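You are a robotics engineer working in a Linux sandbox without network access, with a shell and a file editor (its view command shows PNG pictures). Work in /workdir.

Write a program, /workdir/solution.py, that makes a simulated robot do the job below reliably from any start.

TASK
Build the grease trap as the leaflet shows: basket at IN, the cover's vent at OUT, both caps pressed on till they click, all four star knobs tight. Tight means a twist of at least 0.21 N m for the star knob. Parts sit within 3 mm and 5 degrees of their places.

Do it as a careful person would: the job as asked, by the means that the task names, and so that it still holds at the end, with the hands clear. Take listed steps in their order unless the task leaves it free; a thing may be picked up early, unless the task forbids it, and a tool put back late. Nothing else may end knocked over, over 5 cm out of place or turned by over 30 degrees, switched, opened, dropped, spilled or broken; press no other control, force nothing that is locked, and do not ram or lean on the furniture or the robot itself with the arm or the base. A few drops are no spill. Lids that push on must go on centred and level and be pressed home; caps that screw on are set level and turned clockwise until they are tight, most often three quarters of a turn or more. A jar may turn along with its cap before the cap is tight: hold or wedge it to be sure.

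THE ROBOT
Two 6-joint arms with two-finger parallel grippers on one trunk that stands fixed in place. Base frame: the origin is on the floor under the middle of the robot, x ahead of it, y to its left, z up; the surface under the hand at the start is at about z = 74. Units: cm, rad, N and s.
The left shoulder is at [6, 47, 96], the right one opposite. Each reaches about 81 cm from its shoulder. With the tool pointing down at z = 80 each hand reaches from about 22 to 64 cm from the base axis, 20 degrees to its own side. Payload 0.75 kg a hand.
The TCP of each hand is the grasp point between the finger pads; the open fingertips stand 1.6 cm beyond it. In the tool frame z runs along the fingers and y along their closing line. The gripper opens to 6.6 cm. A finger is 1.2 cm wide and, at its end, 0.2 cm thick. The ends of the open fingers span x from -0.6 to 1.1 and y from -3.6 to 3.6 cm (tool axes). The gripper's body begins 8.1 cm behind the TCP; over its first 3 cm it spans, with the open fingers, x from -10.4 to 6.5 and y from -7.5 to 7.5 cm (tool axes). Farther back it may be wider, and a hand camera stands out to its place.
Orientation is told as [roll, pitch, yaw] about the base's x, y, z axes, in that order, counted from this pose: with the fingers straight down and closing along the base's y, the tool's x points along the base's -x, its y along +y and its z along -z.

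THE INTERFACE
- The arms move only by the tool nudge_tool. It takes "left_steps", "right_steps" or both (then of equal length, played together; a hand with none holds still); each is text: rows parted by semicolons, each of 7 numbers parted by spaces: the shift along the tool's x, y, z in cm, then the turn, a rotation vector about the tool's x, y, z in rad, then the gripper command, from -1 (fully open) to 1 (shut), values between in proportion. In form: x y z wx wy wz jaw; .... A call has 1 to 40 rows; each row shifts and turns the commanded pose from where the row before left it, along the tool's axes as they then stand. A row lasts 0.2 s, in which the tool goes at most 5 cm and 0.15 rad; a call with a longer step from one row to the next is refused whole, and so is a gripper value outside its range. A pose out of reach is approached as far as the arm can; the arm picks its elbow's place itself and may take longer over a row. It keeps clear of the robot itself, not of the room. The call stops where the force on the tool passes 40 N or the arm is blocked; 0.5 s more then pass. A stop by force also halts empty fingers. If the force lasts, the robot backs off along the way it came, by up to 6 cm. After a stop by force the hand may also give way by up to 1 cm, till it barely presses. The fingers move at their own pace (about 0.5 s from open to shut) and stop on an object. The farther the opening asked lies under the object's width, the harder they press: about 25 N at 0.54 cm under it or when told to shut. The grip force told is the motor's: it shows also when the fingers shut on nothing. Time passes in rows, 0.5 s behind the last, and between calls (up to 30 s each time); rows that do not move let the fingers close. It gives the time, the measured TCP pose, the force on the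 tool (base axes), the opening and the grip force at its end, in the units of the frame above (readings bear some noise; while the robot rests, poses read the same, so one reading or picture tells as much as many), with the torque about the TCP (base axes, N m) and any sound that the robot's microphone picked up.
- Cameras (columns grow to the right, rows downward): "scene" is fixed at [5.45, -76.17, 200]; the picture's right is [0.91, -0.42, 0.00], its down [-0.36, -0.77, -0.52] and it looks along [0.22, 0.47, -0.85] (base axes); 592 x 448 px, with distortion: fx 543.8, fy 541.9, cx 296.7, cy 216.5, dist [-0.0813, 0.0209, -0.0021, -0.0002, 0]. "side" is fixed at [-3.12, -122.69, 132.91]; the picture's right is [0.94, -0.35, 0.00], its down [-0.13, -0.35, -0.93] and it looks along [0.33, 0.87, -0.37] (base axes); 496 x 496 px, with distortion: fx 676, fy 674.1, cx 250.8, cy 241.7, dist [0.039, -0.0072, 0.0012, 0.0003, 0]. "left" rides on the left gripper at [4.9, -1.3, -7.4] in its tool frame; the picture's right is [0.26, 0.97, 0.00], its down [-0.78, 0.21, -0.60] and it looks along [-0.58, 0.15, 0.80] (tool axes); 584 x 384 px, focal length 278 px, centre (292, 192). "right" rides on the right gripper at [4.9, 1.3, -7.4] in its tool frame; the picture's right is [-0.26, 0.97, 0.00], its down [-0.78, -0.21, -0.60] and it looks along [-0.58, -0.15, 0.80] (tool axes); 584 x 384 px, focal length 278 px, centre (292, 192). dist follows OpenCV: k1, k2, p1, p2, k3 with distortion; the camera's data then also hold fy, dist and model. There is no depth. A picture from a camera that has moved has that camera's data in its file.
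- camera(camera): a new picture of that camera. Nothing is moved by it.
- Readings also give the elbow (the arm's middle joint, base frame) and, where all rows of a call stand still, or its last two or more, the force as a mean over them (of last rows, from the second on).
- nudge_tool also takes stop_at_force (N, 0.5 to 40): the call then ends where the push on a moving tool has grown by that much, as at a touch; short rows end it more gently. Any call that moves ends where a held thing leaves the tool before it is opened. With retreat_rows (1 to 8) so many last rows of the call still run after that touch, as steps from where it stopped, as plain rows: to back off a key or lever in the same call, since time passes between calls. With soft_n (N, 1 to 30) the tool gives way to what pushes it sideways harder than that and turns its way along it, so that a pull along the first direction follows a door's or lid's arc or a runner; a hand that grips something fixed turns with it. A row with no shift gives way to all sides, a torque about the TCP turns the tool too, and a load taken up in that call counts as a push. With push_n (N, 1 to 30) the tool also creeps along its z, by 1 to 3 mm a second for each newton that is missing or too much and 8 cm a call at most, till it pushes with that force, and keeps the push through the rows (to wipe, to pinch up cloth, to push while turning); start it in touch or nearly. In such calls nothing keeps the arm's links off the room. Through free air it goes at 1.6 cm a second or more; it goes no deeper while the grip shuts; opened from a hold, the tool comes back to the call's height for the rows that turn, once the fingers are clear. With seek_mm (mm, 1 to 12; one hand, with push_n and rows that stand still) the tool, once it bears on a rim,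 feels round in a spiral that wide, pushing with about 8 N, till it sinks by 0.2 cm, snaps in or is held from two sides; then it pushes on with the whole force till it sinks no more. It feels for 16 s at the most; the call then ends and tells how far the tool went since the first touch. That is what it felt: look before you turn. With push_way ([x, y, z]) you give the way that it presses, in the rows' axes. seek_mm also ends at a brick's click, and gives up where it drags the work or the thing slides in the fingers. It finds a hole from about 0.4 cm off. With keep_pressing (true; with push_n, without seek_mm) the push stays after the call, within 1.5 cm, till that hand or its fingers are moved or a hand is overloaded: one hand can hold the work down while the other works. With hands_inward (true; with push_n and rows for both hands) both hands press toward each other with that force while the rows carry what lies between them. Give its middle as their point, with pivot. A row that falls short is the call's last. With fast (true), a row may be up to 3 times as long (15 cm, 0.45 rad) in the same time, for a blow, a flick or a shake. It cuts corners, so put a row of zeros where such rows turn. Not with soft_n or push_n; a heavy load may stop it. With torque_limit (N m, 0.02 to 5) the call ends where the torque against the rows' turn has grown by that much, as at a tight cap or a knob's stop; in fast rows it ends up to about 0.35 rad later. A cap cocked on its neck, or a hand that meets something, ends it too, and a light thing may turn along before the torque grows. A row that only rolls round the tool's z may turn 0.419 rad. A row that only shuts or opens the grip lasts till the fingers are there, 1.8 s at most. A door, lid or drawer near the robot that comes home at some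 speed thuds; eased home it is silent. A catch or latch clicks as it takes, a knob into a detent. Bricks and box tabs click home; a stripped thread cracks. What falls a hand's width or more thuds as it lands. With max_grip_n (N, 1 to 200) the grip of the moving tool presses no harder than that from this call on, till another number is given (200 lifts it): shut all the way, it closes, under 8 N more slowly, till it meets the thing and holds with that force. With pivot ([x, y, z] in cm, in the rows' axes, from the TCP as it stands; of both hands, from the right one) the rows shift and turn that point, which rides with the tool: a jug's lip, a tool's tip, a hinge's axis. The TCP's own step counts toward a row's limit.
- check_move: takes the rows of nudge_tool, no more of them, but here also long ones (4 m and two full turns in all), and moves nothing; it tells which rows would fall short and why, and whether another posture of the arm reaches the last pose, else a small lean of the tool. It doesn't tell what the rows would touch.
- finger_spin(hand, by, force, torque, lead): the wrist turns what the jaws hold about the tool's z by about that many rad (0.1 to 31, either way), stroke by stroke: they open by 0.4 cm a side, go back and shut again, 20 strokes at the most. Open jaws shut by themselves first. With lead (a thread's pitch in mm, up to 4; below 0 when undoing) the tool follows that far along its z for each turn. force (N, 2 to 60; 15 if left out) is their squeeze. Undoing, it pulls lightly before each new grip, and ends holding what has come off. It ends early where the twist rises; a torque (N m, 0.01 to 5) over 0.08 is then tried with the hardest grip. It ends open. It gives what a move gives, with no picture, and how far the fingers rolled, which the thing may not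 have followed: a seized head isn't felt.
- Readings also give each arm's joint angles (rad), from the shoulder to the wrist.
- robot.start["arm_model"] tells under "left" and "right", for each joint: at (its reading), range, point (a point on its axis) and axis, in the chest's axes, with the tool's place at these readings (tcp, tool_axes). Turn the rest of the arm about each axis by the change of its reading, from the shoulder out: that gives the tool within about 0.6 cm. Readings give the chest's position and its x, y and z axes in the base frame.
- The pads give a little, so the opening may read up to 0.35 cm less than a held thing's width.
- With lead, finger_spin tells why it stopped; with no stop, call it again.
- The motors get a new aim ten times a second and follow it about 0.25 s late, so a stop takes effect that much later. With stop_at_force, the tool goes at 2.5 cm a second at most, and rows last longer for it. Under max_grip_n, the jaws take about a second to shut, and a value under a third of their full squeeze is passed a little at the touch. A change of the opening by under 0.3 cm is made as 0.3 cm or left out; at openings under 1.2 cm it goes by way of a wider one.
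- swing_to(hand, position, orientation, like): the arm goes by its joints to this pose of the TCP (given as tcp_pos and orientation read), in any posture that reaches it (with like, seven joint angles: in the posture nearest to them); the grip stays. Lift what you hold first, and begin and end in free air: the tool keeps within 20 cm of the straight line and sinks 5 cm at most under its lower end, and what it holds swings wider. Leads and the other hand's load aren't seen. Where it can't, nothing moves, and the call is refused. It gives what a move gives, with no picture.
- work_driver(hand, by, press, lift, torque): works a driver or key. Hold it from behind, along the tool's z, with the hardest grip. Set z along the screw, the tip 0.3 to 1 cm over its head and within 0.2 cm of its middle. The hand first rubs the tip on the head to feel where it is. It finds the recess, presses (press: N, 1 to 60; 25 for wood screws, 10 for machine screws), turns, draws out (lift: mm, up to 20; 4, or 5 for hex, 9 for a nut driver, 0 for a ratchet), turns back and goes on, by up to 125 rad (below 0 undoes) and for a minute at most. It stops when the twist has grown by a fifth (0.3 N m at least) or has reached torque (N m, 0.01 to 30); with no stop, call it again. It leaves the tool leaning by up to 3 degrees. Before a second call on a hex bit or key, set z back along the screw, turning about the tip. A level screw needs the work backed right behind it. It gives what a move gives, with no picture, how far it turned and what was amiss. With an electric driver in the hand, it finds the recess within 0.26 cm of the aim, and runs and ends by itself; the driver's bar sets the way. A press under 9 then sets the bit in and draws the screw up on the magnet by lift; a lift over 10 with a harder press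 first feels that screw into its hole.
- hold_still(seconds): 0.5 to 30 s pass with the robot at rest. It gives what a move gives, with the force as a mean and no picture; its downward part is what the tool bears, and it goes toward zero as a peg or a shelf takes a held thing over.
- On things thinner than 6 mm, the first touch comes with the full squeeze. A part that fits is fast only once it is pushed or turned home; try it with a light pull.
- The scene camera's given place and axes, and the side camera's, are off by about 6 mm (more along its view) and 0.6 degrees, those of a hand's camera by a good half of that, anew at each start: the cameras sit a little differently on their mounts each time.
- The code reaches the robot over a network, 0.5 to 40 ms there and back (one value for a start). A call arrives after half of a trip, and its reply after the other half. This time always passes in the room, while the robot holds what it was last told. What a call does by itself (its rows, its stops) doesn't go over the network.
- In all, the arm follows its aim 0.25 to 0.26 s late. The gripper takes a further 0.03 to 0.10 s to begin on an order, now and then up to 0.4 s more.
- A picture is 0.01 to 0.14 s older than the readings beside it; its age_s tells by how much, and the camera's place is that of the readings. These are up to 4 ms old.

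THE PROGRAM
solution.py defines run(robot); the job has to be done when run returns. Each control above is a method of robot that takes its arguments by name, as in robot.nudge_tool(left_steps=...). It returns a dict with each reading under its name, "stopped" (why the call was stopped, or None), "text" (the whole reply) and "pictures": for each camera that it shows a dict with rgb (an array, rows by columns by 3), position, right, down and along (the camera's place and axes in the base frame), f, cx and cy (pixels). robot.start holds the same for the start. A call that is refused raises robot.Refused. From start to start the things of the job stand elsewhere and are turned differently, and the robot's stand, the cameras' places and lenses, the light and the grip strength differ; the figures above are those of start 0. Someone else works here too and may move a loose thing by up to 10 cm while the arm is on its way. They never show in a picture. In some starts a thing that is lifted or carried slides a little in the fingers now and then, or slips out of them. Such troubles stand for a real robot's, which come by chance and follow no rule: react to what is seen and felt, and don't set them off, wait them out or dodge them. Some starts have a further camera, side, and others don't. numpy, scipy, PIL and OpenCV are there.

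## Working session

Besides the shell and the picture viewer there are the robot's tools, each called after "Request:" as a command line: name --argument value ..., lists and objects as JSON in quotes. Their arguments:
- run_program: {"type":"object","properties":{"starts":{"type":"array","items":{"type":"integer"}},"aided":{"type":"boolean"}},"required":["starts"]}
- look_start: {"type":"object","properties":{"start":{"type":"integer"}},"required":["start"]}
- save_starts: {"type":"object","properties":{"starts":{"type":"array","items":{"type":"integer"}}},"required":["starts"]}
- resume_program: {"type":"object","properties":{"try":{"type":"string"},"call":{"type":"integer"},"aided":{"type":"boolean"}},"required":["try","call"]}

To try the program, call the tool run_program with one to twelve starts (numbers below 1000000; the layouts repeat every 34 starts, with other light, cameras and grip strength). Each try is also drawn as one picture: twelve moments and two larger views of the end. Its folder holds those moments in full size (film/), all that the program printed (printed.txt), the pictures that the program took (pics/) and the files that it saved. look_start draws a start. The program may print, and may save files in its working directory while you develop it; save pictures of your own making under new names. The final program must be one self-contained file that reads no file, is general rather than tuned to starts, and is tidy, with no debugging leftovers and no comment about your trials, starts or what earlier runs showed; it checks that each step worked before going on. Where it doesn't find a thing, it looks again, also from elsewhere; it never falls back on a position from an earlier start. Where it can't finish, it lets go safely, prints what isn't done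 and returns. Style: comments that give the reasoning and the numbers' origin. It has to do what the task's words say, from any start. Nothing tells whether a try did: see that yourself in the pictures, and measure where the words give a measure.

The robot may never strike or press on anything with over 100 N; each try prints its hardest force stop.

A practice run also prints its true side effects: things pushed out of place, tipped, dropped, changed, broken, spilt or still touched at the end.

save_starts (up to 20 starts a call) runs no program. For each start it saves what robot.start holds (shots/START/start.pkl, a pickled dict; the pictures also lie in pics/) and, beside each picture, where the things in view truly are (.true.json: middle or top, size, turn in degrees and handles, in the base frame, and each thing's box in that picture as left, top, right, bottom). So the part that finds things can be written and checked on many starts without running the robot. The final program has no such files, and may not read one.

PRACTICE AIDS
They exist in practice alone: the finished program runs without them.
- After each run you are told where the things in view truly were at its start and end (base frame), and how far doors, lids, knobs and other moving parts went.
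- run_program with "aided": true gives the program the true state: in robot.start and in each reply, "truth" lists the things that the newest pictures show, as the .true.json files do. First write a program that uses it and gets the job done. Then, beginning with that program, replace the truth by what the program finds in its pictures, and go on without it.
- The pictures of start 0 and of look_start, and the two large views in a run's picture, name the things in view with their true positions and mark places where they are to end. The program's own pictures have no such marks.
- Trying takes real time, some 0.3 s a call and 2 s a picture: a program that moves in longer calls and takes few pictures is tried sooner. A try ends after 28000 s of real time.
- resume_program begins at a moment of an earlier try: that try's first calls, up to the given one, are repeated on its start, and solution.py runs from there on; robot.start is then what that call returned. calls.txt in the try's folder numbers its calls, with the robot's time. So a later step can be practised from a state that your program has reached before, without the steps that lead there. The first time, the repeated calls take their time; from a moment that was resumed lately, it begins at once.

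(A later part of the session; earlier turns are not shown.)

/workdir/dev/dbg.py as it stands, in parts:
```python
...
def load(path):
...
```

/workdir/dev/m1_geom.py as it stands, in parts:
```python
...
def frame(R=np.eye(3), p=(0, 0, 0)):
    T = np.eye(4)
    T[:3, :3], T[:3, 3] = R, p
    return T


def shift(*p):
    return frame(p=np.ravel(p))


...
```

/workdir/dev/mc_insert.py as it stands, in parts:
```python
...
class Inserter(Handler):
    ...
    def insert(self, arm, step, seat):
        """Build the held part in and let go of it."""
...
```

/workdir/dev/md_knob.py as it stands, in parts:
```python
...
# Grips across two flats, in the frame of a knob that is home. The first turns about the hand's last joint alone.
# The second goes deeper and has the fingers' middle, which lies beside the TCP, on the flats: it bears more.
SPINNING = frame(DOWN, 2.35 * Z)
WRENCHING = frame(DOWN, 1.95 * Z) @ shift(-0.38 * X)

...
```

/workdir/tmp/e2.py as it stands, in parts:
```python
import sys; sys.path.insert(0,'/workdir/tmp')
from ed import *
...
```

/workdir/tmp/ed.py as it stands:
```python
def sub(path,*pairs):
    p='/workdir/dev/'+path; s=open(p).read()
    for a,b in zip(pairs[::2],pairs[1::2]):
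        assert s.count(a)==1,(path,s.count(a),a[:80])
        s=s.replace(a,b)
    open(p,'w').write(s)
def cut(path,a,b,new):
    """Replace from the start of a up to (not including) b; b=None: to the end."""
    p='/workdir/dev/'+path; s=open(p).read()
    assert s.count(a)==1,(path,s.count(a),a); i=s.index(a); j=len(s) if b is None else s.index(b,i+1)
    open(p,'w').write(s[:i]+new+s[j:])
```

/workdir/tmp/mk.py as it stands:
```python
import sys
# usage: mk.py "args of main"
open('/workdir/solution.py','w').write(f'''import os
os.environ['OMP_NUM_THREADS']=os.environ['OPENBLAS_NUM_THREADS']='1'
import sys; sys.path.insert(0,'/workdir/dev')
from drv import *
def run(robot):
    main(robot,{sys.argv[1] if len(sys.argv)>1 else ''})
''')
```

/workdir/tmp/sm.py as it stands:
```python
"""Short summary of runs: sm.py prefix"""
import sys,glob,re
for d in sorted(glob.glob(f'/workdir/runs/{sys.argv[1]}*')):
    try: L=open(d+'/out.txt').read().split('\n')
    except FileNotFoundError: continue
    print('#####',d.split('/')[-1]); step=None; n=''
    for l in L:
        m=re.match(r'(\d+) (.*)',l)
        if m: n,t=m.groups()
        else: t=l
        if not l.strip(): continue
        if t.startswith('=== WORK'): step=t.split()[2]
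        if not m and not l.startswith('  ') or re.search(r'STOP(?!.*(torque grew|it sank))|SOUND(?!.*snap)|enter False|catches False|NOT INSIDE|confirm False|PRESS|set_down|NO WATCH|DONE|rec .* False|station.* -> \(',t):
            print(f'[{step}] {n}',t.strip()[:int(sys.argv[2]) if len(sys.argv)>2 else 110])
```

Request:
run_program --starts '[0,1,16]' --aided true

```text
start 0: the program ran to its end; ended at 774 s after 366 calls; force stops 0; side effects: none; picture: runs/034_start0/film.png
truly, at the start (base frame, cm): grease trap tank middle [42.5, -2.2, 81.2], turned -126.0 degrees; strainer basket middle [53.1, -48.1, 80.6], turned -124.0 degrees; weir plate middle [52.5, -23.4, 80.9], turned -90.0 degrees; scum plate middle [52.5, -30.6, 80.9], turned -90.0 degrees; weir plate middle [52.5, -27.0, 80.9], turned -90.0 degrees; scum plate middle [52.5, -34.2, 80.9], turned -90.0 degrees; inlet pipe middle [36.0, -25.9, 79.2], turned -90.0 degrees; outlet tee middle [33.2, -47.0, 77.1], turned -124.0 degrees; grease trap cover middle [50.5, 30.0, 76.8], turned -90.0 degrees; rodding cap middle [32.8, 23.4, 75.9], turned -33.0 degrees; star knob middle [36.5, 44.9, 74.9], turned 75.0 degrees; star knob middle [28.2, 43.0, 75.1], turned 156.0 degrees; star knob middle [37.5, 34.4, 75.6], turned 180.0 degrees; star knob middle [31.3, 34.4, 75.6], turned 180.0 degrees; vent cap middle [32.1, 17.9, 75.6], turned 170.0 degrees; lid board middle [45.0, 30.0, 74.4], turned -90.0 degrees
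truly, at the end (base frame, cm): grease trap tank middle [33.8, 0.5, 81.2], turned -94.0 degrees; strainer basket middle [53.1, -48.1, 80.6], turned -124.0 degrees; weir plate middle [52.5, -23.4, 80.9], turned -90.0 degrees; scum plate middle [52.5, -30.6, 80.9], turned -90.0 degrees; weir plate middle [52.5, -27.0, 80.9], turned -90.0 degrees; scum plate middle [52.5, -34.2, 80.9], turned -90.0 degrees; inlet pipe middle [36.0, -25.9, 79.2], turned -90.0 degrees; outlet tee middle [33.2, -47.0, 77.1], turned -124.0 degrees; grease trap cover middle [33.8, 0.4, 89.0], turned -94.0 degrees; rodding cap middle [32.8, 23.4, 75.9], turned -33.0 degrees; star knob middle [36.5, 44.9, 74.9], turned 75.0 degrees; star knob middle [28.2, 43.0, 75.1], turned 156.0 degrees; star knob middle [37.5, 34.4, 75.6], turned 180.0 degrees; star knob middle [25.5, 11.0, 88.3], turned 70.0 degrees; vent cap middle [32.1, 17.9, 75.6], turned 170.0 degrees; lid board middle [45.0, 30.0, 74.4], turned -90.0 degrees

start 1: the program ran to its end; ended at 771 s after 360 calls; force stops 0; side effects: none; picture: runs/034_start1/film.png
truly, at the start (base frame, cm): grease trap tank middle [49.9, -3.4, 81.2], turned -1.0 degrees; strainer basket middle [70.7, -50.3, 79.9], turned -91.0 degrees; weir plate middle [62.5, -23.4, 80.9], turned -90.0 degrees; scum plate middle [62.5, -30.6, 80.9], turned -90.0 degrees; weir plate middle [62.5, -27.0, 80.9], turned -90.0 degrees; scum plate middle [62.5, -34.2, 80.9], turned -90.0 degrees; inlet pipe middle [46.0, -25.9, 79.2], turned -90.0 degrees; outlet tee middle [58.5, -50.6, 76.8], turned 45.0 degrees; grease trap cover middle [67.8, 32.8, 76.8], turned -19.0 degrees; rodding cap middle [41.6, 26.3, 75.9], turned 179.0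 degrees; star knob middle [47.0, 41.7, 75.6], turned 179.0 degrees; star knob middle [41.0, 50.0, 74.8], turned -42.0 degrees; star knob middle [46.8, 35.1, 75.6], turned 179.0 degrees; star knob middle [40.6, 35.3, 75.6], turned 179.0 degrees; vent cap middle [43.9, 17.1, 75.6], turned -127.0 degrees
truly, at the end (base frame, cm): grease trap tank middle [49.4, 1.7, 81.2], turned -34.0 degrees; strainer basket middle [70.7, -50.3, 79.9], turned -91.0 degrees; weir plate middle [62.5, -23.4, 80.9], turned -90.0 degrees; scum plate middle [62.5, -30.6, 80.9], turned -90.0 degrees; weir plate middle [62.5, -27.0, 80.9], turned -90.0 degrees; scum plate middle [62.5, -34.2, 80.9], turned -90.0 degrees; inlet pipe middle [46.0, -25.9, 79.2], turned -90.0 degrees; outlet tee middle [58.5, -50.6, 76.8], turned 45.0 degrees; grease trap cover middle [49.3, 1.8, 89.0], turned -34.0 degrees; rodding cap middle [41.6, 26.3, 75.9], turned 179.0 degrees; star knob middle [47.0, 41.7, 75.6], turned 179.0 degrees; star knob middle [36.1, -0.1, 88.3], turned 150.0 degrees; star knob middle [46.8, 35.1, 75.6], turned 179.0 degrees; star knob middle [40.6, 35.3, 75.6], turned 179.0 degrees; vent cap middle [43.9, 17.1, 75.6], turned -127.0 degrees; lid board middle [54.2, 30.6, 74.4], turned -91.0 degrees

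start 16: the program ran to its end; ended at 707 s after 327 calls; force stops 0; side effects: none; picture: runs/034_start16/film.png
truly, at the start (base frame, cm): grease trap tank middle [44.8, 5.1, 81.2], turned -86.0 degrees; strainer basket middle [59.9, -35.8, 80.7], turned -142.0 degrees; weir plate middle [52.5, -13.4, 80.9], turned -90.0 degrees; scum plate middle [52.5, -20.6, 80.9], turned -90.0 degrees; weir plate middle [52.5, -17.0, 80.9], turned -90.0 degrees; scum plate middle [52.5, -24.2, 80.9], turned -90.0 degrees; inlet pipe middle [36.0, -15.9, 79.2], turned -90.0 degrees; outlet tee middle [28.8, -35.4, 76.8], turned 92.0 degrees; grease trap cover middle [50.5, 40.0, 76.8], turned -90.0 degrees; rodding cap middle [32.5, 35.5, 75.9], turned -180.0 degrees; star knob middle [36.3, 59.4, 74.8], turned -79.0 degrees; star knob middle [29.7, 58.6, 74.8], turned 66.0 degrees; star knob middle [36.6, 47.5, 75.6], turned 176.0 degrees; star knob middle [29.3, 44.1, 75.6], turned -38.0 degrees; vent cap middle [31.5, 28.4, 75.6], turned 179.0 degrees; lid board middle [45.0, 40.0, 74.4], turned -90.0 degrees
truly, at the end (base frame, cm): grease trap tank middle [44.4, 3.8, 81.2], turned -101.0 degrees; strainer basket middle [59.9, -35.8, 80.7], turned -142.0 degrees; weir plate middle [52.5, -13.4, 80.9], turned -90.0 degrees; scum plate middle [52.5, -20.6, 80.9], turned -90.0 degrees; weir plate middle [52.5, -17.0, 80.9], turned -90.0 degrees; scum plate middle [52.5, -24.2, 80.9], turned -90.0 degrees; inlet pipe middle [36.0, -15.9, 79.2], turned -90.0 degrees; outlet tee middle [28.8, -35.4, 76.8], turned 92.0 degrees; grease trap cover middle [44.5, 3.7, 89.0], turned -101.0 degrees; rodding cap middle [32.5, 35.5, 75.9], turned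 -180.0 degrees; star knob middle [36.3, 59.4, 74.8], turned -79.0 degrees; star knob middle [29.7, 58.6, 74.8], turned 66.0 degrees; star knob middle [36.6, 47.5, 75.6], turned 176.0 degrees; star knob middle [37.7, 15.3, 88.3], turned -131.0 degrees; vent cap middle [31.5, 28.4, 75.6], turned 179.0 degrees; lid board middle [45.0, 40.0, 74.4], turned -90.0 degrees
```

```bash
cd /workdir; for s in 0 1 16; do echo "## $s"; grep -E 'LAB|wrenched|catches|Error|Traceback|^[a-z ]*:|SOUND|found board' runs/034_start$s/out.txt | cut -c1-200; awk '/twist/{printf " %s",$3} /wrench/{printf " |"}' runs/034_start$s/out.txt; echo; done
```

```text
## 0
52  found board (45.05 29.48 73.40 y89.3 t2.8) E[ 0.05 -0.52  0.  ] Y-90 T0
139   catches False (-0.11 -0.04 1.70 y-34.3 t0.2) [-2.4  2.  -2. ] drift [ 0.13 -0.09]
153   catches False (-0.01 -0.15 1.69 y-34.5 t0.4) [-1.3  0.3 -3.3] drift [ 0.17 -0.04]
161   catches True (-0.14 0.16 0.56 y-37.6 t0.7) [-2.5  4.6 -6.1] drift [ 0.19 -0.12]
242   wrenched 0.40
261 LAB 0 2.35 2.71 0.28/2.74 0.41/2.74 0.38/2.76 0.31/2.78 0.31/2.81 0.24/2.76 0.14/2.71 0.24/2.66 0.32/2.66 tank turned -0.1
279 LAB 0.38 1.95 2.74 0.36/2.74 0.38/2.76 0.43/2.81 0.39/2.83 0.33/2.83 0.25/2.86 0.23/2.83 0.20/2.83 0.17/2.81 tank turned 0.3
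297 LAB 0.2 1.95 2.71 0.45/2.74 0.44/2.76 0.34/2.78 0.39/2.81 0.29/2.83 0.36/2.83 0.28/2.78 0.13/2.74 0.31/2.69 tank turned 0.3
314 LAB 0.55 1.95 2.71 0.45/2.74 0.47/2.74 0.46/2.76 0.42/2.78 0.36/2.81 0.37/2.83 0.21/2.83 0.08/2.76 0.15/2.71 tank turned -1.0
331 LAB 0 1.95 2.71 0.33/2.71 0.40/2.74 0.34/2.76 0.42/2.78 0.24/2.76 0.21/2.71 0.23/2.66 0.19/2.64 0.22/2.62 tank turned -0.2
348 LAB 0.38 2.35 2.74 0.48/2.74 0.36/2.78 0.38/2.81 0.31/2.83 0.30/2.83 0.23/2.86 0.22/2.83 0.23/2.83 0.16/2.78 tank turned 0.2
366 LAB 0.38 1.95 2.74 0.39/2.74 0.36/2.78 0.35/2.81 0.33/2.83 0.33/2.83 0.30/2.86 0.25/2.83 0.03/2.81 0.16/2.76 tank turned -1.5
 0.05 0.09 0.11 0.12 0.07 0.10 0.05 | 0.29 0.36 0.44 0.53 |
## 1
49  found board (54.58 30.12 73.96 y88.4 t0.5) truth?
148   catches True (0.07 0.10 0.61 y-36.2 t0.3) [ 8.1 -9.9 -1.1] drift [0. 0.]
228   wrenched 0.35
247 LAB 0 2.35 2.7 0.35/2.74 0.45/2.74 0.38/2.74 0.24/2.74 0.28/2.70 0.13/2.63 0.22/2.59 0.25/2.55 tank turned -0.1
266 LAB 0.38 1.95 2.74 0.47/2.74 0.51/2.74 0.49/2.74 0.54/2.74 0.57/2.74 0.50/2.77 0.48/2.81 0.46/2.81 0.37/2.81 tank turned -4.6
285 LAB 0.2 1.95 2.7 0.48/2.74 0.46/2.74 0.43/2.77 0.46/2.77 0.39/2.77 0.19/2.77 0.16/2.74 0.23/2.70 0.28/2.66 tank turned -1.9
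303 LAB 0.55 1.95 2.74 0.53/2.74 0.55/2.74 0.49/2.77 0.47/2.77 0.45/2.81 0.43/2.81 0.34/2.85 0.31/2.85 0.24/2.81 tank turned -2.9
320 LAB 0 1.95 2.7 0.38/2.74 0.43/2.74 0.32/2.70 0.31/2.70 0.16/2.63 0.22/2.59 0.28/2.55 tank turned -0.5
339 LAB 0.38 2.35 2.74 0.52/2.74 0.55/2.74 0.52/2.77 0.43/2.81 0.40/2.81 0.38/2.85 0.35/2.85 0.32/2.85 0.30/2.81 tank turned -2.4
360 LAB 0.38 1.95 2.7 0.58/2.74 0.59/2.74 0.51/2.77 0.45/2.77 0.45/2.81 0.40/2.81 0.15/2.81 0.17/2.77 0.23/2.74 tank turned -2.9
 0.13 0.08 0.12 0.11 0.08 0.09 0.10 | 0.26 0.33 0.45 0.44 |
## 16
50  found board (45.39 40.15 73.66 y89.9 t0.9) truth?
122   catches True (-0.01 0.02 0.57 y-37.5 t0.5) [ 1.  -1.3 -7.7] drift [0.08 0.  ]
205   wrenched 0.36
224 LAB 0 2.35 2.7 0.32/2.73 0.52/2.73 0.57/2.75 0.44/2.78 0.49/2.78 0.26/2.78 0.30/2.73 0.37/2.67 0.33/2.67 tank turned -0.1
241 LAB 0.38 1.95 2.73 0.56/2.73 0.56/2.73 0.60/2.75 0.55/2.78 0.49/2.81 0.50/2.83 0.41/2.83 0.38/2.83 0.24/2.83 tank turned -1.2
259 LAB 0.2 1.95 2.7 0.41/2.73 0.54/2.73 0.53/2.78 0.50/2.78 0.46/2.81 0.46/2.81 0.21/2.81 0.31/2.78 0.27/2.73 tank turned -1.6
276 LAB 0.55 1.95 2.7 0.59/2.73 0.52/2.73 0.59/2.73 0.56/2.75 0.52/2.78 0.49/2.81 0.49/2.81 0.29/2.81 0.20/2.75 tank turned -3.2
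293 LAB 0 1.95 2.7 0.46/2.73 0.50/2.73 0.45/2.75 0.42/2.75 0.47/2.73 0.42/2.70 0.33/2.65 0.37/2.62 0.36/2.59 tank turned -1.3
310 LAB 0.38 2.35 2.73 0.52/2.73 0.55/2.73 0.55/2.75 0.58/2.78 0.42/2.81 0.50/2.83 0.42/2.83 0.35/2.83 0.33/2.83 tank turned -2.2
327 LAB 0.38 1.95 2.73 0.55/2.73 0.53/2.73 0.55/2.75 0.52/2.78 0.54/2.81 0.50/2.83 0.43/2.83 0.40/2.83 0.34/2.83 tank turned -2.5
 0.08 0.07 0.11 0.13 0.10 0.09 0.12 | 0.26 0.34 0.34 0.37 0.37 0.42 0.49 |
```

```bash
cd /workdir; python - <<'EOF'
import sys; sys.path.insert(0,'/workdir/tmp')
from ed import *
sub('md_knob.py','''# The second goes deeper and has the fingers' middle, which lies beside the TCP, on the flats: it bears more.
SPINNING = frame(DOWN, 2.35 * Z)
WRENCHING = frame(DOWN, 1.95 * Z) @ shift(-0.38 * X)''','''# The second has the fingers' middle, which lies beside the TCP, on the flats, and so bears 0.1 N m more.
SPINNING = frame(DOWN, 2.35 * Z)
WRENCHING = frame(DOWN, 2.15 * Z) @ shift(-0.48 * X)''')
EOF
python tmp/mk.py ""
```

```text
(no output)
```

Request:
run_program --starts '[104,105,106,107,108,109,110,111]' --aided true

```text
start 104: the program ran to its end; ended at 2119 s after 966 calls; force stops 0; side effects: none; picture: runs/035_start104/film.png
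truly, at the start (base frame, cm): grease trap tank middle [51.0, -6.9, 81.2], turned -140.0 degrees; strainer basket middle [61.3, -56.2, 79.9], turned 88.0 degrees; weir plate middle [58.0, -28.0, 80.9], turned -92.0 degrees; scum plate middle [57.8, -35.2, 80.9], turned -92.0 degrees; weir plate middle [57.9, -31.6, 80.9], turned -92.0 degrees; scum plate middle [57.7, -38.8, 80.9], turned -92.0 degrees; inlet pipe middle [41.5, -30.0, 79.2], turned -92.0 degrees; outlet tee middle [35.3, -41.5, 77.1], turned 168.0 degrees; grease trap cover middle [59.1, 25.2, 76.8], turned -176.0 degrees; rodding cap middle [37.4, 20.5, 75.9], turned -179.0 degrees; star knob middle [38.3, 44.0, 74.8], turned 15.0 degrees; star knob middle [36.0, 36.0, 75.6], turned -179.0 degrees; star knob middle [41.8, 26.8, 75.6], turned 91.0 degrees; star knob middle [34.3, 30.4, 75.6], turned -53.0 degrees; vent cap middle [34.6, 14.0, 75.6], turned 160.0 degrees; lid board middle [49.9, 25.1, 74.4], turned -89.0 degrees
truly, at the end (base frame, cm): grease trap tank middle [46.5, -5.8, 81.2], turned 145.0 degrees; strainer basket middle [53.4, -10.8, 80.3], turned 144.0 degrees; weir plate middle [45.1, -4.6, 80.5], turned -35.0 degrees; scum plate middle [42.7, -3.0, 80.5], turned -35.0 degrees; weir plate middle [49.8, -8.1, 80.5], turned -35.0 degrees; scum plate middle [47.5, -6.3, 80.5], turned -36.0 degrees; inlet pipe middle [57.0, -13.3, 83.6], turned -35.0 degrees; outlet tee middle [37.0, 1.0, 81.2], turned 144.0 degrees; grease trap cover middle [46.6, -5.9, 89.0], turned 145.0 degrees; rodding cap middle [38.7, -0.2, 85.4], turned 176.0 degrees; star knob middle [43.5, 7.3, 88.3], turned -66.0 degrees; star knob middle [33.2, -7.2, 88.3], turned 50.0 degrees; star knob middle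 [49.5, -18.8, 88.3], turned -128.0 degrees; star knob middle [59.8, -4.3, 88.3], turned 133.0 degrees; vent cap middle [38.7, -0.3, 88.7], turned -161.0 degrees

start 105: the program ran to its end; ended at 1403 s after 620 calls; force stops 0; side effects: none; picture: runs/035_start105/film.png
truly, at the start (base frame, cm): grease trap tank middle [46.6, 5.6, 81.2], turned -2.0 degrees; strainer basket middle [54.1, -41.0, 80.7], turned 166.0 degrees; weir plate middle [51.0, -18.2, 80.9], turned -91.0 degrees; scum plate middle [50.9, -25.4, 80.9], turned -91.0 degrees; weir plate middle [50.9, -21.8, 80.9], turned -91.0 degrees; scum plate middle [50.8, -29.0, 80.9], turned -91.0 degrees; inlet pipe middle [34.5, -20.4, 79.2], turned -91.0 degrees; outlet tee middle [31.1, -46.7, 76.8], turned 169.0 degrees; grease trap cover middle [50.5, 35.0, 76.8], turned -90.0 degrees; rodding cap middle [32.5, 30.5, 75.9], turned 180.0 degrees; star knob middle [40.9, 54.9, 74.8], turned -102.0 degrees; star knob middle [29.7, 54.2, 74.8], turned 144.0 degrees; star knob middle [37.3, 44.2, 75.6], turned -73.0 degrees; star knob middle [33.8, 38.1, 75.6], turned 24.0 degrees; vent cap middle [28.1, 24.9, 75.3], turned -137.0 degrees; lid board middle [45.0, 35.0, 74.4], turned -90.0 degrees
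truly, at the end (base frame, cm): grease trap tank middle [33.4, 4.2, 81.2], turned 89.0 degrees; strainer basket middle [33.1, -4.4, 80.3], turned -91.0 degrees; weir plate middle [33.2, 0.2, 80.5], turned 89.0 degrees; scum plate middle [33.3, 8.9, 80.5], turned 89.0 degrees; weir plate middle [33.3, 6.1, 80.5], turned 89.0 degrees; scum plate middle [33.2, 3.2, 80.5], turned 89.0 degrees; inlet pipe middle [33.1, -8.6, 83.6], turned 89.0 degrees; outlet tee middle [33.5, 15.9, 81.2], turned 89.0 degrees; grease trap cover middle [33.4, 4.2, 89.0], turned 89.0 degrees; rodding cap middle [33.5, 13.8, 85.4], turned 153.0 degrees; star knob middle [40.9, 54.9, 74.8], turned -102.0 degrees; star knob middle [29.7, 54.2, 74.8], turned 144.0 degrees; star knob middle [37.3, 44.2, 75.6], turned -73.0 degrees; star knob middle [33.8, 38.1, 75.6], turned 24.0 degrees; vent cap middle [28.1, 24.9, 75.3], turned -137.0 degrees; lid board middle [45.0, 35.0, 74.4], turned -90.0 degrees

start 106: the program ran to its end; ended at 3144 s after 1479 calls; force stops 0; side effects: none; picture: runs/035_start106/film.png
truly, at the start (base frame, cm): grease trap tank middle [53.2, -2.8, 81.2], turned -105.0 degrees; strainer basket middle [64.2, -44.1, 80.7], turned 93.0 degrees; weir plate middle [58.7, -23.9, 80.9], turned -90.0 degrees; scum plate middle [58.7, -31.1, 80.9], turned -90.0 degrees; weir plate middle [58.7, -27.5, 80.9], turned -90.0 degrees; scum plate middle [58.7, -34.7, 80.9], turned -90.0 degrees; inlet pipe middle [42.2, -26.5, 79.2], turned -90.0 degrees; outlet tee middle [33.4, -55.2, 76.8], turned -114.0 degrees; grease trap cover middle [66.4, 28.2, 76.8], turned 92.0 degrees; rodding cap middle [42.2, 24.9, 75.9], turned 2.0 degrees;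 star knob middle [46.3, 40.9, 75.6], turned -14.0 degrees; star knob middle [35.9, 40.6, 75.6], turned -27.0 degrees; star knob middle [49.9, 31.5, 75.6], turned 159.0 degrees; star knob middle [35.8, 31.3, 75.6], turned -172.0 degrees; vent cap middle [48.9, 15.9, 75.3], turned -91.0 degrees; lid board middle [51.0, 30.6, 74.4], turned -92.0 degrees
truly, at the end (base frame, cm): grease trap tank middle [46.7, -5.2, 81.2], turned 143.0 degrees; strainer basket middle [53.6, -10.4, 80.3], turned 143.0 degrees; weir plate middle [45.3, -4.1, 80.5], turned -37.0 degrees; scum plate middle [43.0, -2.3, 80.5], turned -37.0 degrees; weir plate middle [50.0, -7.6, 80.5], turned -37.0 degrees; scum plate middle [47.7, -5.8, 80.5], turned -37.0 degrees; inlet pipe middle [56.9, -13.1, 83.6], turned -37.0 degrees; outlet tee middle [37.3, 1.8, 81.2], turned 143.0 degrees; grease trap cover middle [46.7, -5.2, 89.0], turned 143.0 degrees; rodding cap middle [39.0, 0.6, 85.4], turned -173.0 degrees; star knob middle [60.0, -4.2, 88.3], turned 98.0 degrees; star knob middle [33.4, -6.3, 88.3], turned -19.0 degrees; star knob middle [49.3, -18.4, 88.3], turned -72.0 degrees; star knob middle [44.1, 7.9, 88.3], turned -109.0 degrees; vent cap middle [39.0, 0.6, 88.7], turned -10.0 degrees

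start 107: the program ran to its end; ended at 1377 s after 644 calls; force stops 0; side effects: none; picture: runs/035_start107/film.png
truly, at the start (base frame, cm): grease trap tank middle [43.5, -3.8, 81.2], turned -95.0 degrees; strainer basket middle [56.3, -49.6, 80.4], turned -69.0 degrees; weir plate middle [53.5, -23.3, 80.9], turned -90.0 degrees; scum plate middle [53.6, -30.5, 80.9], turned -90.0 degrees; weir plate middle [53.6, -26.9, 80.9], turned -90.0 degrees; scum plate middle [53.6, -34.1, 80.9], turned -90.0 degrees; inlet pipe middle [37.1, -25.9, 79.2], turned -90.0 degrees; outlet tee middle [32.7, -57.1, 76.3], turned -2.0 degrees; grease trap cover middle [57.2, 30.6, 76.8], turned 44.0 degrees; rodding cap middle [34.9, 21.9, 75.9], turned 143.0 degrees; star knob middle [37.5, 40.5, 75.6], turned 179.0 degrees; star knob middle [30.1, 44.6, 74.9], turned -119.0 degrees; star knob middle [37.4, 33.9, 75.6], turned 179.0 degrees; star knob middle [32.0, 36.1, 75.6], turned 93.0 degrees; vent cap middle [36.5, 14.7, 75.3], turned -121.0 degrees; lid board middle [44.9, 29.5, 74.4], turned -91.0 degrees
truly, at the end (base frame, cm): grease trap tank middle [33.8, -0.9, 81.2], turned 91.0 degrees; strainer basket middle [34.0, -9.4, 80.3], turned -89.0 degrees; weir plate middle [34.0, -4.9, 80.5], turned -89.0 degrees; scum plate middle [33.8, 3.9, 80.5], turned -89.0 degrees; weir plate middle [33.9, 1.0, 80.5], turned -89.0 degrees; scum plate middle [34.0, -2.0, 80.5], turned -89.0 degrees; inlet pipe middle [34.1, -13.8, 83.6], turned -89.0 degrees; outlet tee middle [33.7, 10.8, 81.2], turned 92.0 degrees; grease trap cover middle [33.9, -0.9, 89.0], turned 91.0 degrees; rodding cap middle [33.8, 8.7, 85.5], turned 68.0 degrees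; star knob middle [37.5, 40.5, 75.6], turned 179.0 degrees; star knob middle [30.1, 44.6, 74.9], turned -119.0 degrees; star knob middle [37.4, 33.9, 75.6], turned 179.0 degrees; star knob middle [27.8, 1.6, 88.3], turned 60.0 degrees; vent cap middle [36.5, 14.7, 75.3], turned -121.0 degrees; orange t-shirt middle [86.9, -31.3, 78.8], its own corners (two of the hem, then the upper outer ends) [[87.8, -40.7, 74.8], [85.0, -30.2, 74.6], [99.9, -39.3, 75.6], [81.0, -38.2, 74.5]], the middle of its top edge [90.2, -20.2, 74.9], 12% lying open

start 108: the program ran to its end; ended at 261 s after 85 calls; force stops 0; side effects: none; picture: runs/035_start108/film.png
truly, at the start (base frame, cm): grease trap tank middle [54.8, -6.7, 81.2], turned 106.0 degrees; strainer basket middle [59.7, -59.2, 79.9], turned 108.0 degrees; weir plate middle [62.5, -28.4, 80.9], turned -90.0 degrees; scum plate middle [62.5, -35.6, 80.9], turned -90.0 degrees; weir plate middle [62.5, -32.0, 80.9], turned -90.0 degrees; scum plate middle [62.5, -39.2, 80.9], turned -90.0 degrees; inlet pipe middle [46.0, -30.9, 79.2], turned -90.0 degrees; outlet tee middle [45.4, -42.2, 77.6], turned -122.0 degrees; grease trap cover middle [62.9, 28.8, 76.8], turned 89.0 degrees; rodding cap middle [39.7, 20.4, 75.9], turned -137.0 degrees; star knob middle [46.9, 35.5, 75.6], turned -178.0 degrees; star knob middle [46.0, 44.8, 74.8], turned 134.0 degrees; star knob middle [46.1, 30.4, 75.6], turned -84.0 degrees; star knob middle [41.7, 30.2, 75.6], turned -80.0 degrees; vent cap middle [41.1, 13.3, 75.6], turned 19.0 degrees; lid board middle [54.7, 24.7, 74.4], turned -88.0 degrees
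truly, at the end (base frame, cm): grease trap tank middle [54.8, -6.7, 81.2], turned 106.0 degrees; strainer basket middle [59.7, -59.2, 79.9], turned 108.0 degrees; weir plate middle [62.5, -28.4, 80.9], turned -90.0 degrees; scum plate middle [62.5, -35.6, 80.9], turned -90.0 degrees; weir plate middle [62.5, -32.0, 80.9], turned -90.0 degrees; scum plate middle [62.5, -39.2, 80.9], turned -90.0 degrees; inlet pipe middle [46.0, -30.9, 79.2], turned -90.0 degrees; outlet tee middle [45.4, -42.2, 77.6], turned -122.0 degrees; grease trap cover middle [62.9, 28.8, 76.8], turned 89.0 degrees; rodding cap middle [39.7, 20.4, 75.9], turned -137.0 degrees; star knob middle [46.9, 35.5, 75.6], turned -178.0 degrees; star knob middle [46.0, 44.8, 74.8], turned 134.0 degrees; star knob middle [46.1, 30.4, 75.6], turned -84.0 degrees; star knob middle [41.7, 30.2, 75.6], turned -80.0 degrees; vent cap middle [41.1, 13.3, 75.6], turned 19.0 degrees; lid board middle [54.7, 24.7, 74.4], turned -88.0 degrees

start 109: the program ran to its end; ended at 707 s after 348 calls; force stops 0; side effects: none; picture: runs/035_start109/film.png
truly, at the start (base frame, cm): grease trap tank middle [52.9, -7.0, 81.2], turned 119.0 degrees; strainer basket middle [58.1, -49.9, 80.7], turned -154.0 degrees; weir plate middle [62.5, -28.4, 80.9], turned -90.0 degrees; scum plate middle [62.5, -35.6, 80.9], turned -90.0 degrees; weir plate middle [62.5, -32.0, 80.9], turned -90.0 degrees; scum plate middle [62.5, -39.2, 80.9], turned -90.0 degrees; inlet pipe middle [46.0, -30.9, 79.2], turned -90.0 degrees; outlet tee middle [47.5, -51.3, 77.1], turned -51.0 degrees; grease trap cover middle [60.5, 25.0, 76.8], turned -90.0 degrees; rodding cap middle [42.5, 20.5, 75.9],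 turned 180.0 degrees; star knob middle [55.8, 43.4, 74.8], turned -128.0 degrees; star knob middle [38.9, 42.3, 74.8], turned 14.0 degrees; star knob middle [46.2, 29.6, 75.6], turned -13.0 degrees; star knob middle [38.1, 30.9, 74.9], turned 126.0 degrees; vent cap middle [43.0, 14.1, 75.6], turned 77.0 degrees
truly, at the end (base frame, cm): grease trap tank middle [44.2, -3.9, 81.2], turned -92.0 degrees; strainer basket middle [44.5, 4.7, 80.3], turned 88.0 degrees; weir plate middle [44.2, 0.2, 80.5], turned 88.0 degrees; scum plate middle [44.2, -8.6, 80.5], turned 88.0 degrees; weir plate middle [44.0, -5.7, 80.5], turned 88.0 degrees; scum plate middle [44.1, -2.8, 80.5], turned 88.0 degrees; inlet pipe middle [44.6, 9.0, 83.6], turned 88.0 degrees; outlet tee middle [47.6, -51.3, 77.1], turned -55.0 degrees; grease trap cover middle [60.5, 25.0, 76.8], turned -90.0 degrees; rodding cap middle [42.5, 20.5, 75.9], turned 180.0 degrees; star knob middle [55.8, 43.4, 74.8], turned -128.0 degrees; star knob middle [38.9, 42.3, 74.8], turned 14.0 degrees; star knob middle [46.2, 29.6, 75.6], turned -13.0 degrees; star knob middle [38.1, 30.9, 74.9], turned 126.0 degrees; vent cap middle [43.0, 14.1, 75.6], turned 77.0 degrees; trap parts board middle [54.9, -38.9, 79.1], turned -90.0 degrees

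start 110: the program ran to its end; ended at 1947 s after 858 calls; force stops 0; side effects: none; picture: runs/035_start110/film.png
truly, at the start (base frame, cm): grease trap tank middle [55.3, -7.4, 81.2], turned -72.0 degrees; strainer basket middle [69.3, -55.6, 80.3], turned -105.0 degrees; weir plate middle [62.3, -28.8, 80.9], turned -88.0 degrees; scum plate middle [62.6, -36.0, 80.9], turned -88.0 degrees; weir plate middle [62.4, -32.4, 80.9], turned -88.0 degrees; scum plate middle [62.7, -39.6, 80.9], turned -88.0 degrees; inlet pipe middle [45.9, -31.9, 79.2], turned -88.0 degrees; outlet tee middle [39.0, -39.0, 77.1], turned 118.0 degrees; grease trap cover middle [68.2, 25.3, 76.8], turned -24.0 degrees; rodding cap middle [43.7, 20.4, 75.9], turned 180.0 degrees; star knob middle [49.1, 38.5, 75.6], turned -174.0 degrees; star knob middle [43.0, 42.8, 74.8], turned 147.0 degrees; star knob middle [48.8, 27.6, 75.6], turned 163.0 degrees; star knob middle [40.6, 29.6, 75.6], turned -164.0 degrees; vent cap middle [43.1, 12.6, 75.6], turned 1.0 degrees; lid board middle [56.2, 24.8, 74.4], turned -90.0 degrees
truly, at the end (base frame, cm): grease trap tank middle [51.6, -7.6, 81.2], turned -28.0 degrees; strainer basket middle [43.9, -3.8, 80.3], turned -27.0 degrees; weir plate middle [48.1, -5.7, 80.5], turned -27.0 degrees; scum plate middle [55.8, -9.9, 80.5], turned -28.0 degrees; weir plate middle [53.3, -8.4, 80.5], turned -27.0 degrees; scum plate middle [50.7, -7.0, 80.5], turned -28.0 degrees; inlet pipe middle [40.2, -1.8, 83.6], turned 153.0 degrees; outlet tee middle [62.0, -13.1, 81.2], turned -27.0 degrees; grease trap cover middle [51.5, -7.6, 89.0], turned -27.0 degrees; rodding cap middle [60.1, -12.2, 85.4], turned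 -13.0 degrees; star knob middle [46.9, 4.9, 88.3], turned 112.0 degrees; star knob middle [43.0, 42.8, 74.8], turned 147.0 degrees; star knob middle [48.8, 27.6, 75.6], turned 163.0 degrees; star knob middle [38.7, -10.9, 88.3], turned -150.0 degrees; vent cap middle [43.1, 12.6, 75.6], turned 1.0 degrees; lid board middle [56.2, 24.8, 74.4], turned -90.0 degrees

start 111: the program ran to its end; ended at 1247 s after 545 calls; force stops 0; side effects: none; picture: runs/035_start111/film.png
truly, at the start (base frame, cm): grease trap tank middle [40.9, -3.3, 81.2], turned 170.0 degrees; strainer basket middle [59.3, -44.6, 80.7], turned -51.0 degrees; weir plate middle [52.5, -23.4, 80.9], turned -90.0 degrees; scum plate middle [52.5, -30.6, 80.9], turned -90.0 degrees; weir plate middle [52.5, -27.0, 80.9], turned -90.0 degrees; scum plate middle [52.5, -34.2, 80.9], turned -90.0 degrees; inlet pipe middle [36.0, -25.9, 79.2], turned -90.0 degrees; outlet tee middle [28.2, -45.4, 76.8], turned 100.0 degrees; grease trap cover middle [50.1, 29.0, 76.8], turned -92.0 degrees; rodding cap middle [30.2, 24.5, 75.9], turned -44.0 degrees; star knob middle [46.2, 49.2, 74.8], turned 98.0 degrees; star knob middle [29.5, 47.0, 74.8], turned 139.0 degrees; star knob middle [35.9, 35.5, 75.6], turned -34.0 degrees; star knob middle [29.8, 35.5, 75.6], turned -152.0 degrees; vent cap middle [33.8, 18.5, 75.6], turned 178.0 degrees; lid board middle [44.6, 29.2, 74.4], turned -92.0 degrees
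truly, at the end (base frame, cm): grease trap tank middle [35.2, -6.7, 81.2], turned 101.0 degrees; strainer basket middle [37.0, -15.1, 80.3], turned -79.0 degrees; weir plate middle [36.1, -10.7, 80.5], turned -79.0 degrees; scum plate middle [34.2, -2.1, 80.5], turned -79.0 degrees; weir plate middle [34.9, -4.9, 80.5], turned -79.0 degrees; scum plate middle [35.5, -7.8, 80.5], turned -79.0 degrees; inlet pipe middle [37.7, -19.3, 83.6], turned -79.0 degrees; outlet tee middle [33.0, 4.8, 81.2], turned 101.0 degrees; grease trap cover middle [50.1, 29.0, 76.8], turned -92.0 degrees; rodding cap middle [30.2, 24.5, 75.9], turned -44.0 degrees; star knob middle [46.2, 49.2, 74.8], turned 98.0 degrees; star knob middle [29.5, 47.0, 74.8], turned 139.0 degrees; star knob middle [35.9, 35.5, 75.6], turned -34.0 degrees; star knob middle [29.8, 35.5, 75.6], turned -152.0 degrees; vent cap middle [33.8, 18.5, 75.6], turned 178.0 degrees; trap parts board middle [45.0, -34.0, 79.1], turned -90.0 degrees
```

```bash
cd /workdir; python tmp/sm.py 035 130 | awk '{k=$0; sub(/^\[[0-9A-Za-z]*\] [0-9]* /,"",k); if(k==last){n++} else {if(n) print "   (x" n+1 ")"; n=0; print}; last=k}' | head -150
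```

```text
##### 035_start104
[0] 56 station (50.9,-6.4,-139) -> (37.5,-5.0,90)
[9] 393 station (37.9,-5.0,89) -> (45.0,-3.5,-20)
[11] 654 station (44.9,-4.1,-14) -> (46.5,-5.0,150)
[13] 966 DONE 2118.6
##### 035_start105
[0] 57 station (46.3,5.7,-2) -> (37.5,-3.5,0)
[3] 206 confirm False 0.35 n1060 (0.07 -0.11 0.03 y0.1 t0.1) E[-0.36  0.    0.22] Y2 T0 | tank (37.60 -3.51 74.46 y1.2 t0.6) E[-0.36  0.02
[3] 206 weir plate: the tank is no longer where it was
[5] 287 inlet pipe: the tank is no longer where it was
[5] 313 enter False height 5.68 (0.04 0.91 5.68 y-0.5 t0.5) [-1.1  3.8 12.2]
[5] 325 NOT INSIDE
[5] 337 enter False height 5.92 (0.33 0.09 5.92 y0.4 t1.6) [1.9 7.4 7.3]
[5] 357 confirm False 0.34 n775 (-0.53 0.50 0.04 y0.4 t0.6) E[-0.41  0.04  0.19] Y1 T0 | tank (37.38 -3.76 74.26 y0.6 t0.5) E[-0.46 -0.17 
[5] 357 inlet pipe: the tank is no longer where it was
[7] 409 station (37.7,-2.8,1) -> (33.0,4.0,90)
[7] 433 rec tank False (32.79 4.20 74.20 y90.0 t0.0) E[-0.51 -0.1   0.1 ] Y90 T0
[7] 455 rec tank False (33.35 4.53 75.11 y88.7 t1.4) E[0.21 0.16 1.  ] Y90 T0
[9] 520 star knob: the star knob is no longer where it was
   (x3)
[9] 551 rec star knob False (37.49 43.78 74.59 y-13.7 t6.9) E[ 0.26 -0.34 -0.21] Y-73 T0
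[9] 557 rec star knob False (37.73 43.74 74.81 y-12.5 t1.2) E[ 0.44 -0.44  0.01] Y-73 T0
[9] 564 rec star knob False (48.91 -7.98 76.00 y-152.7 t82.3) E[ 14.39 -46.4    0.51] Y24 T0
[9] 570 star knob: no grasp reaches the star knob and its place
[9] 579 star knob: the star knob is no longer where it was
   (x2)
[9] 599 rec star knob False (37.58 43.68 74.65 y-13.6 t10.7) E[ 0.31 -0.38 -0.17] Y-73 T0
[9] 605 rec star knob False (37.71 43.74 74.80 y-13.1 t1.8) E[ 0.42 -0.44  0.  ] Y-73 T0
[9] 612 rec star knob False (48.74 -8.38 75.81 y127.7 t82.3) E[ 14.21 -46.81   0.32] Y24 T0
[9] 618 star knob: the star knob is no longer where it was
[9] 620 m1_geom.Setback: 7 tries were in vain
##### 035_start106
[0] 55 station (54.6,-2.5,-104) -> (40.5,-5.0,90)
[6] 309 station (41.3,-4.3,93) -> (46.5,5.5,170)
[6] 446 outlet tee: the tank is no longer where it was
[7] 484 station (46.7,3.9,164) -> (46.5,5.5,-10)
[9] 836 star knob: the knob does not get tight
   (x2)
[11] 1130 station (45.9,6.0,-14) -> (45.0,-0.5,120)
[12] 1309 station (45.1,-1.1,120) -> (48.0,-5.0,150)
[13] 1479 DONE 3144.4
##### 035_start107
[0] 57 station (43.1,-4.0,-96) -> (33.0,-2.0,90)
[6] 304 set_down (40.00 -51.00 75.58 y47.7 t58.0)
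[6] 337 NOT INSIDE
   (x3)
[6] 361 outlet tee: the right arm does not reach that far
[6] 370 outlet tee: as it is held, the outlet tee does not reach its place
[6] 373 set_down (40.30 -50.86 75.36 y46.8 t57.7)
[9] 491 set_down (27.41 1.99 87.53 y0.0 t0.0)
[9] 502 rec star knob False (27.41 1.99 87.53 y0.0 t0.0) E[-0.39  0.39  0.03] Y60 T0
[9] 514 rec star knob False (33.46 14.05 75.79 y-91.1 t104.3) E[  5.68  13.23 -12.71] Y60 T0
[9] 524 star knob: no grasp reaches the star knob and its place
[9] 534 rec star knob False (33.10 14.10 75.98 y-105.7 t101.5) E[  5.32  13.28 -12.48] Y60 T0
[9] 543 rec star knob False (27.40 16.36 75.80 y-97.7 t98.8) E[  0.39  14.85 -12.62] Y60 T0
[9] 543 star knob: the star knob is nowhere to be seen
[9] 575 rec star knob False (27.40 16.36 75.80 y-97.7 t98.8) E[  0.39  14.85 -12.62] Y60 T0
[9] 581 rec star knob False (33.00 14.11 75.87 y-99.3 t104.0) E[  5.23  13.28 -12.62] Y60 T0
[9] 606 star knob: no grasp reaches the star knob and its place
   (x4)
[9] 638 rec star knob False (75.55 -21.99 75.84 y-8.9 t98.7) E[ 46.96 -23.56 -12.58] Y60 T0
[9] 644 star knob: no grasp reaches the star knob and its place
[9] 644 m1_geom.Setback: 7 tries were in vain
##### 035_start108
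[None] 85 m1_geom.Setback: not found: outlet tee
##### 035_start109
[0] 56 station (52.7,-6.7,119) -> (43.5,-6.5,90)
[4] 231 enter False height 12.17 (0.02 -0.97 12.17 y179.3 t1.8) [ 4.1  3.7 10.3]
[6] 288 station (43.7,-6.8,90) -> (43.5,-3.5,-90)
[6] 339 outlet tee: the outlet tee is no longer where it was
[6] 342 outlet tee: the right arm does not reach that far
   (x6)
[6] 348 m1_geom.Setback: 7 tries were in vain
##### 035_start110
[0] 55 station (55.5,-7.6,-72) -> (48.0,-9.5,-70)
[1] 124 enter False height 12.17 (-0.23 0.32 12.17 y0.3 t1.7) [0.1 1.3 8.6]
[2] 164 enter False height 12.17 (-0.08 0.64 12.17 y-0.7 t2.0) [ 0.4 -0.2  7.3]
[5] 273 enter False height 5.42 (-0.47 0.93 5.42 y-179.2 t1.4) [ -6.  -10.9   7.2]
[6] 295 station (49.1,-9.1,-74) -> (46.5,-5.0,-80)
[7] 351 station (46.8,-5.0,-81) -> (45.0,-5.0,80)
[7] 388 rec tank False (44.76 -5.00 74.20 y80.3 t0.0) E[-3.04 -0.4   0.1 ] Y68 T0
[8] 448 station (44.8,-4.8,81) -> (49.5,-0.5,-10)
[11] 736 station (49.5,-0.6,-11) -> (49.5,-0.5,170)
[11] 774 star knob: neither hand can draw the closed tank on
[11] 783 station (51.8,-8.0,-28) -> (49.5,-0.5,170)
[11] 788 star knob: neither hand can draw the closed tank on
[11] 797 station (51.8,-7.9,-28) -> (49.5,-0.5,170)
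[11] 802 star knob: neither hand can draw the closed tank on
[11] 811 station (51.8,-7.9,-28) -> (49.5,-0.5,170)
[11] 816 star knob: neither hand can draw the closed tank on
[11] 825 station (51.8,-7.9,-28) -> (49.5,-0.5,170)
[11] 830 star knob: neither hand can draw the closed tank on
[11] 839 station (51.8,-7.9,-28) -> (49.5,-0.5,170)
[11] 844 star knob: neither hand can draw the closed tank on
[11] 853 station (51.8,-7.9,-28) -> (49.5,-0.5,170)
[11] 858 star knob: neither hand can draw the closed tank on
[11] 858 m1_geom.Setback: 7 tries were in vain
##### 035_start111
[0] 58 station (41.1,-3.6,169) -> (34.5,-3.5,100)
[6] 278 set_down (35.04 -36.08 76.38 y-47.7 t58.0)
[6] 319 confirm False 0.16 n373 (-0.22 0.12 0.01 y0.5 t0.1) E[-0.3   2.79  0.11] Y101 T0 | tank (34.74 -3.72 74.30 y100.7 t0.3) E[-0.49  2
[6] 319 outlet tee: the tank is no longer where it was
[6] 332 rec outlet tee False (32.49 8.80 80.52 y101.5 t1.2) E[-0.3   2.89  0.11] Y101 T0
[6] 332 outlet tee: the outlet tee is nowhere to be seen
[6] 369 rec outlet tee False (32.49 8.80 80.52 y101.5 t1.2) E[-0.3   2.89  0.11] Y101 T0
[6] 369 outlet tee: the outlet tee is nowhere to be seen
[6] 406 rec outlet tee False (32.49 8.80 80.52 y101.5 t1.2) E[-0.3   2.89  0.11] Y101 T0
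[6] 406 outlet tee: the outlet tee is nowhere to be seen
[6] 443 rec outlet tee False (32.49 8.80 80.52 y101.5 t1.2) E[-0.3   2.89  0.11] Y101 T0
[6] 443 outlet tee: the outlet tee is nowhere to be seen
[6] 480 rec outlet tee False (32.49 8.80 80.52 y101.5 t1.2) E[-0.3   2.89  0.11] Y101 T0
[6] 480 outlet tee: the outlet tee is nowhere to be seen
[6] 517 rec outlet tee False (32.49 8.80 80.52 y101.5 t1.2) E[-0.3   2.89  0.11] Y101 T0
[6] 517 outlet tee: the outlet tee is nowhere to be seen
[6] 545 m1_geom.Setback: 7 tries were in vain
```

```bash
cd /workdir; cat dev/rp.py; for s in 104 105 106 107 108 109 110 111; do python - $s <<'EOF'
import sys,pickle,numpy as np,collections
sys.path.insert(0,'dev')
f=open(f'runs/035_start{sys.argv[1]}/fits.pkl','rb'); D=collections.defaultdict(list)
while True:
    try: d=pickle.load(f)
    except EOFError: break
    if 'by' in d and d['res'] and d['by'] in('register','sight','take','confirm','see','find_stud'): D[d['by']+':'+('tank' if d['name'].startswith('tank') else 'knob' if 'knob' in d['name'] else 'x')].append(d['res'][1])
print(sys.argv[1],' '.join(f'{k} {np.percentile(v,5):.2f}/{np.median(v):.2f}' for k,v in sorted(D.items())))
EOF
done
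```

```text
"""Replay of recorded fits."""
import glob,json,pickle,os,time
from me_main import *
from show import overlay,sheet
from dbg import fmt,stp,NM
np.set_printoptions(precision=2,suppress=True,linewidth=200)
class Run:
    def __init__(s,run):
        s.d=sorted(glob.glob(f'/workdir/runs/{run}*'))[0]; s.fits=[]; f=open(s.d+'/fits.pkl','rb')
        try:
            while 1:
                d=pickle.load(f)
                if 'new' in d: SHAPES[d['new']]=d['shape']
                else: s.fits.append(SimpleNamespace(**d))
        except EOFError: pass
        s.pics=sorted((p for p in glob.glob(s.d+'/pics/*.png') if not os.path.basename(p).startswith('000_')),key=lambda p:int(os.path.basename(p).split('_')[0]))
        if not os.path.exists(s.d+'/first_call') or int(open(s.d+'/first_call').read()): s.pics=s.pics[1:] if len(s.pics)>max(v[0] for f in s.fits for v in f.views) else s.pics
    def view(s,k,pose,free):
        p=s.pics[k-1]; d=json.load(open(p[:-4]+'.json')); d['rgb']=cv2.imread(p)[:,:,::-1]
        v=View(d,pose); v.free=cv2.imdecode(free,0)>0; v.arm=SimpleNamespace(calibrated=True); return v
    def get(s,f): return SHAPES[f.name],f.T,f.cov,[s.view(*v) for v in f.views],[(SHAPES[n],p) for n,p in f.others if n]
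def true_pose(f):
    t=[t for t in f.truth if t['name']==NM.get(f.name,f.name)]; m=apply(f.res[0] if f.res else f.T,SHAPES[f.name].middle)
    return min(t,key=lambda t:norm(m-t['centre'])) if t else None
if __name__=='__main__':
    # rp.py run scale cols call[.index][:crop]...   (no call: list)
    import sys; R=Run(sys.argv[1]); ims=[]
    for a in sys.argv[4:]:
        a,*crop=a.split(':'); n,*k=a.split('.'); F=[f for f in R.fits if f.n==int(n)]
        for j,f in enumerate(F): print(n,j,f.by,f.name,len(f.views),f.res and (fmt(f.res[0]),round(f.res[1],2),f.res[2]))
        f=F[int(k[0]) if k else -1]; sh,T,cov,views,others=R.get(f)
        for v in views:
            im=overlay(v,[(sh,f.res[0] if f.res else T)],float(sys.argv[2]),crop and list(map(int,crop[0].split(','))),tag=a,others=others); ims.append(im)
    if os.path.exists('/workdir/tmp/a.png'): os.remove('/workdir/tmp/a.png')
    sheet(ims,int(sys.argv[3]))
104 confirm:knob 0.61/0.66 confirm:x 0.61/0.71 find_stud:x 0.25/0.44 register:tank 0.43/0.55 see:knob 0.12/0.74 sight:knob 0.51/0.75 sight:tank 0.45/0.57 sight:x 0.61/0.69 take:knob 0.80/0.81 take:tank 0.56/0.59 take:x 0.62/0.75
105 confirm:x 0.43/0.73 register:tank 0.34/0.52 sight:tank 0.36/0.53 sight:x 0.39/0.65 take:knob 0.03/0.06 take:tank 0.50/0.51 take:x 0.59/0.71
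106 confirm:knob 0.72/0.76 confirm:x 0.51/0.70 find_stud:x 0.41/0.43 register:tank 0.43/0.58 see:knob 0.13/0.74 sight:knob 0.58/0.75 sight:tank 0.49/0.58 sight:x 0.48/0.62 take:knob 0.79/0.79 take:tank 0.50/0.59 take:x 0.58/0.75
107 confirm:x 0.63/0.74 register:tank 0.46/0.59 sight:tank 0.50/0.59 sight:x 0.50/0.67 take:knob 0.79/0.79 take:tank 0.61/0.64 take:x 0.71/0.79
108 
109 confirm:x 0.51/0.71 register:tank 0.37/0.53 sight:tank 0.42/0.52 sight:x 0.44/0.60 take:tank 0.40/0.52 take:x 0.41/0.72
110 confirm:knob 0.67/0.72 confirm:x 0.56/0.74 find_stud:x 0.44/0.45 register:tank 0.43/0.56 see:knob 0.12/0.65 sight:knob 0.49/0.71 sight:tank 0.50/0.56 sight:x 0.38/0.64 take:knob 0.78/0.81 take:tank 0.50/0.58 take:x 0.57/0.74
111 confirm:x 0.62/0.70 register:tank 0.41/0.58 sight:tank 0.48/0.58 sight:x 0.50/0.64 take:tank 0.64/0.64 take:x 0.68/0.73
```

```bash
cd /workdir; export OMP_NUM_THREADS=1; grep -nE '^(20[0-9]|28[3-7]|51[5-9]|520) ' runs/035_start105/out.txt | cut -c1-200; python dev/rp.py 035_start105 1 2 206 287 520 357
```

```text
91:200   sight (-0.04 -0.15 10.91 y-0.1 t0.2) -> (-0.01 -0.03 10.95 y0.0 t0.6) E[-0.29 -0.13  0.2 ] Y1 T0 | tank (37.60 -3.51 74.46 y1.2 t0.6) E[-0.36  0.02  0.36] Y2 T0 [-1.  -2.1  1.3]
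92:202   release (1.82 0.17 0.17 y0.2 t0.4) [-1.4 -3.1  5.8] 0.3
93:206   confirm False 0.35 n1060 (0.07 -0.11 0.03 y0.1 t0.1) E[-0.36  0.    0.22] Y2 T0 | tank (37.60 -3.51 74.46 y1.2 t0.6) E[-0.36  0.02  0.36] Y2 T0
95:206  RECOVER False
140:285   took 0.96 lean 0 E[-0.45  0.05  0.16] Y-91 T0
141:286  insert right lean 1
142:286 CK insert5 616s cpu78
143:287   held 0.81 n140 hold [-0.06  0.01  6.12] 0 0.96
260:516   confirm True 0.42 n563 (-0.00 0.00 12.80 y0.0 t0.0) E[-0.59 -0.06  0.4 ] Y89 T0 | tank (32.87 4.35 74.57 y88.7 t0.8) E[-0.56  0.05  0.47] Y89 T0
261:516 === WORK 9 star knob
262:516 CK step9 1139s cpu125
263:520  rec star knob True (37.96 44.53 75.68 y46.3 t0.0) E[0.66 0.33 0.88] Y-73 T0
264:520  station (32.9,4.3,89) -> None
265:520  take left star knob 95
206 0 register tank17 2 ('(37.68 -3.62 74.49 y1.3 t0.6)', np.float64(0.35), 1060)
287 0 fit_held inlet pipe 1 ('(33.74 -20.44 81.64 y-91.6 t0.4)', np.float64(0.81), 140)
520 0 recognise star knob 2 ('(37.91 44.52 75.65 y45.8 t2.0)', np.float64(0.51), 209)
520 1 <genexpr> star knob 2 ('(37.93 44.54 75.69 y45.9 t1.3)', np.float64(0.49), 209)
520 2 <genexpr> star knob 2 ('(37.96 44.53 75.68 y46.3 t0.0)', np.float64(0.48), 209)
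357 0 register tank19 2 ('(36.84 -3.26 74.31 y1.0 t0.3)', np.float64(0.34), 775)
```

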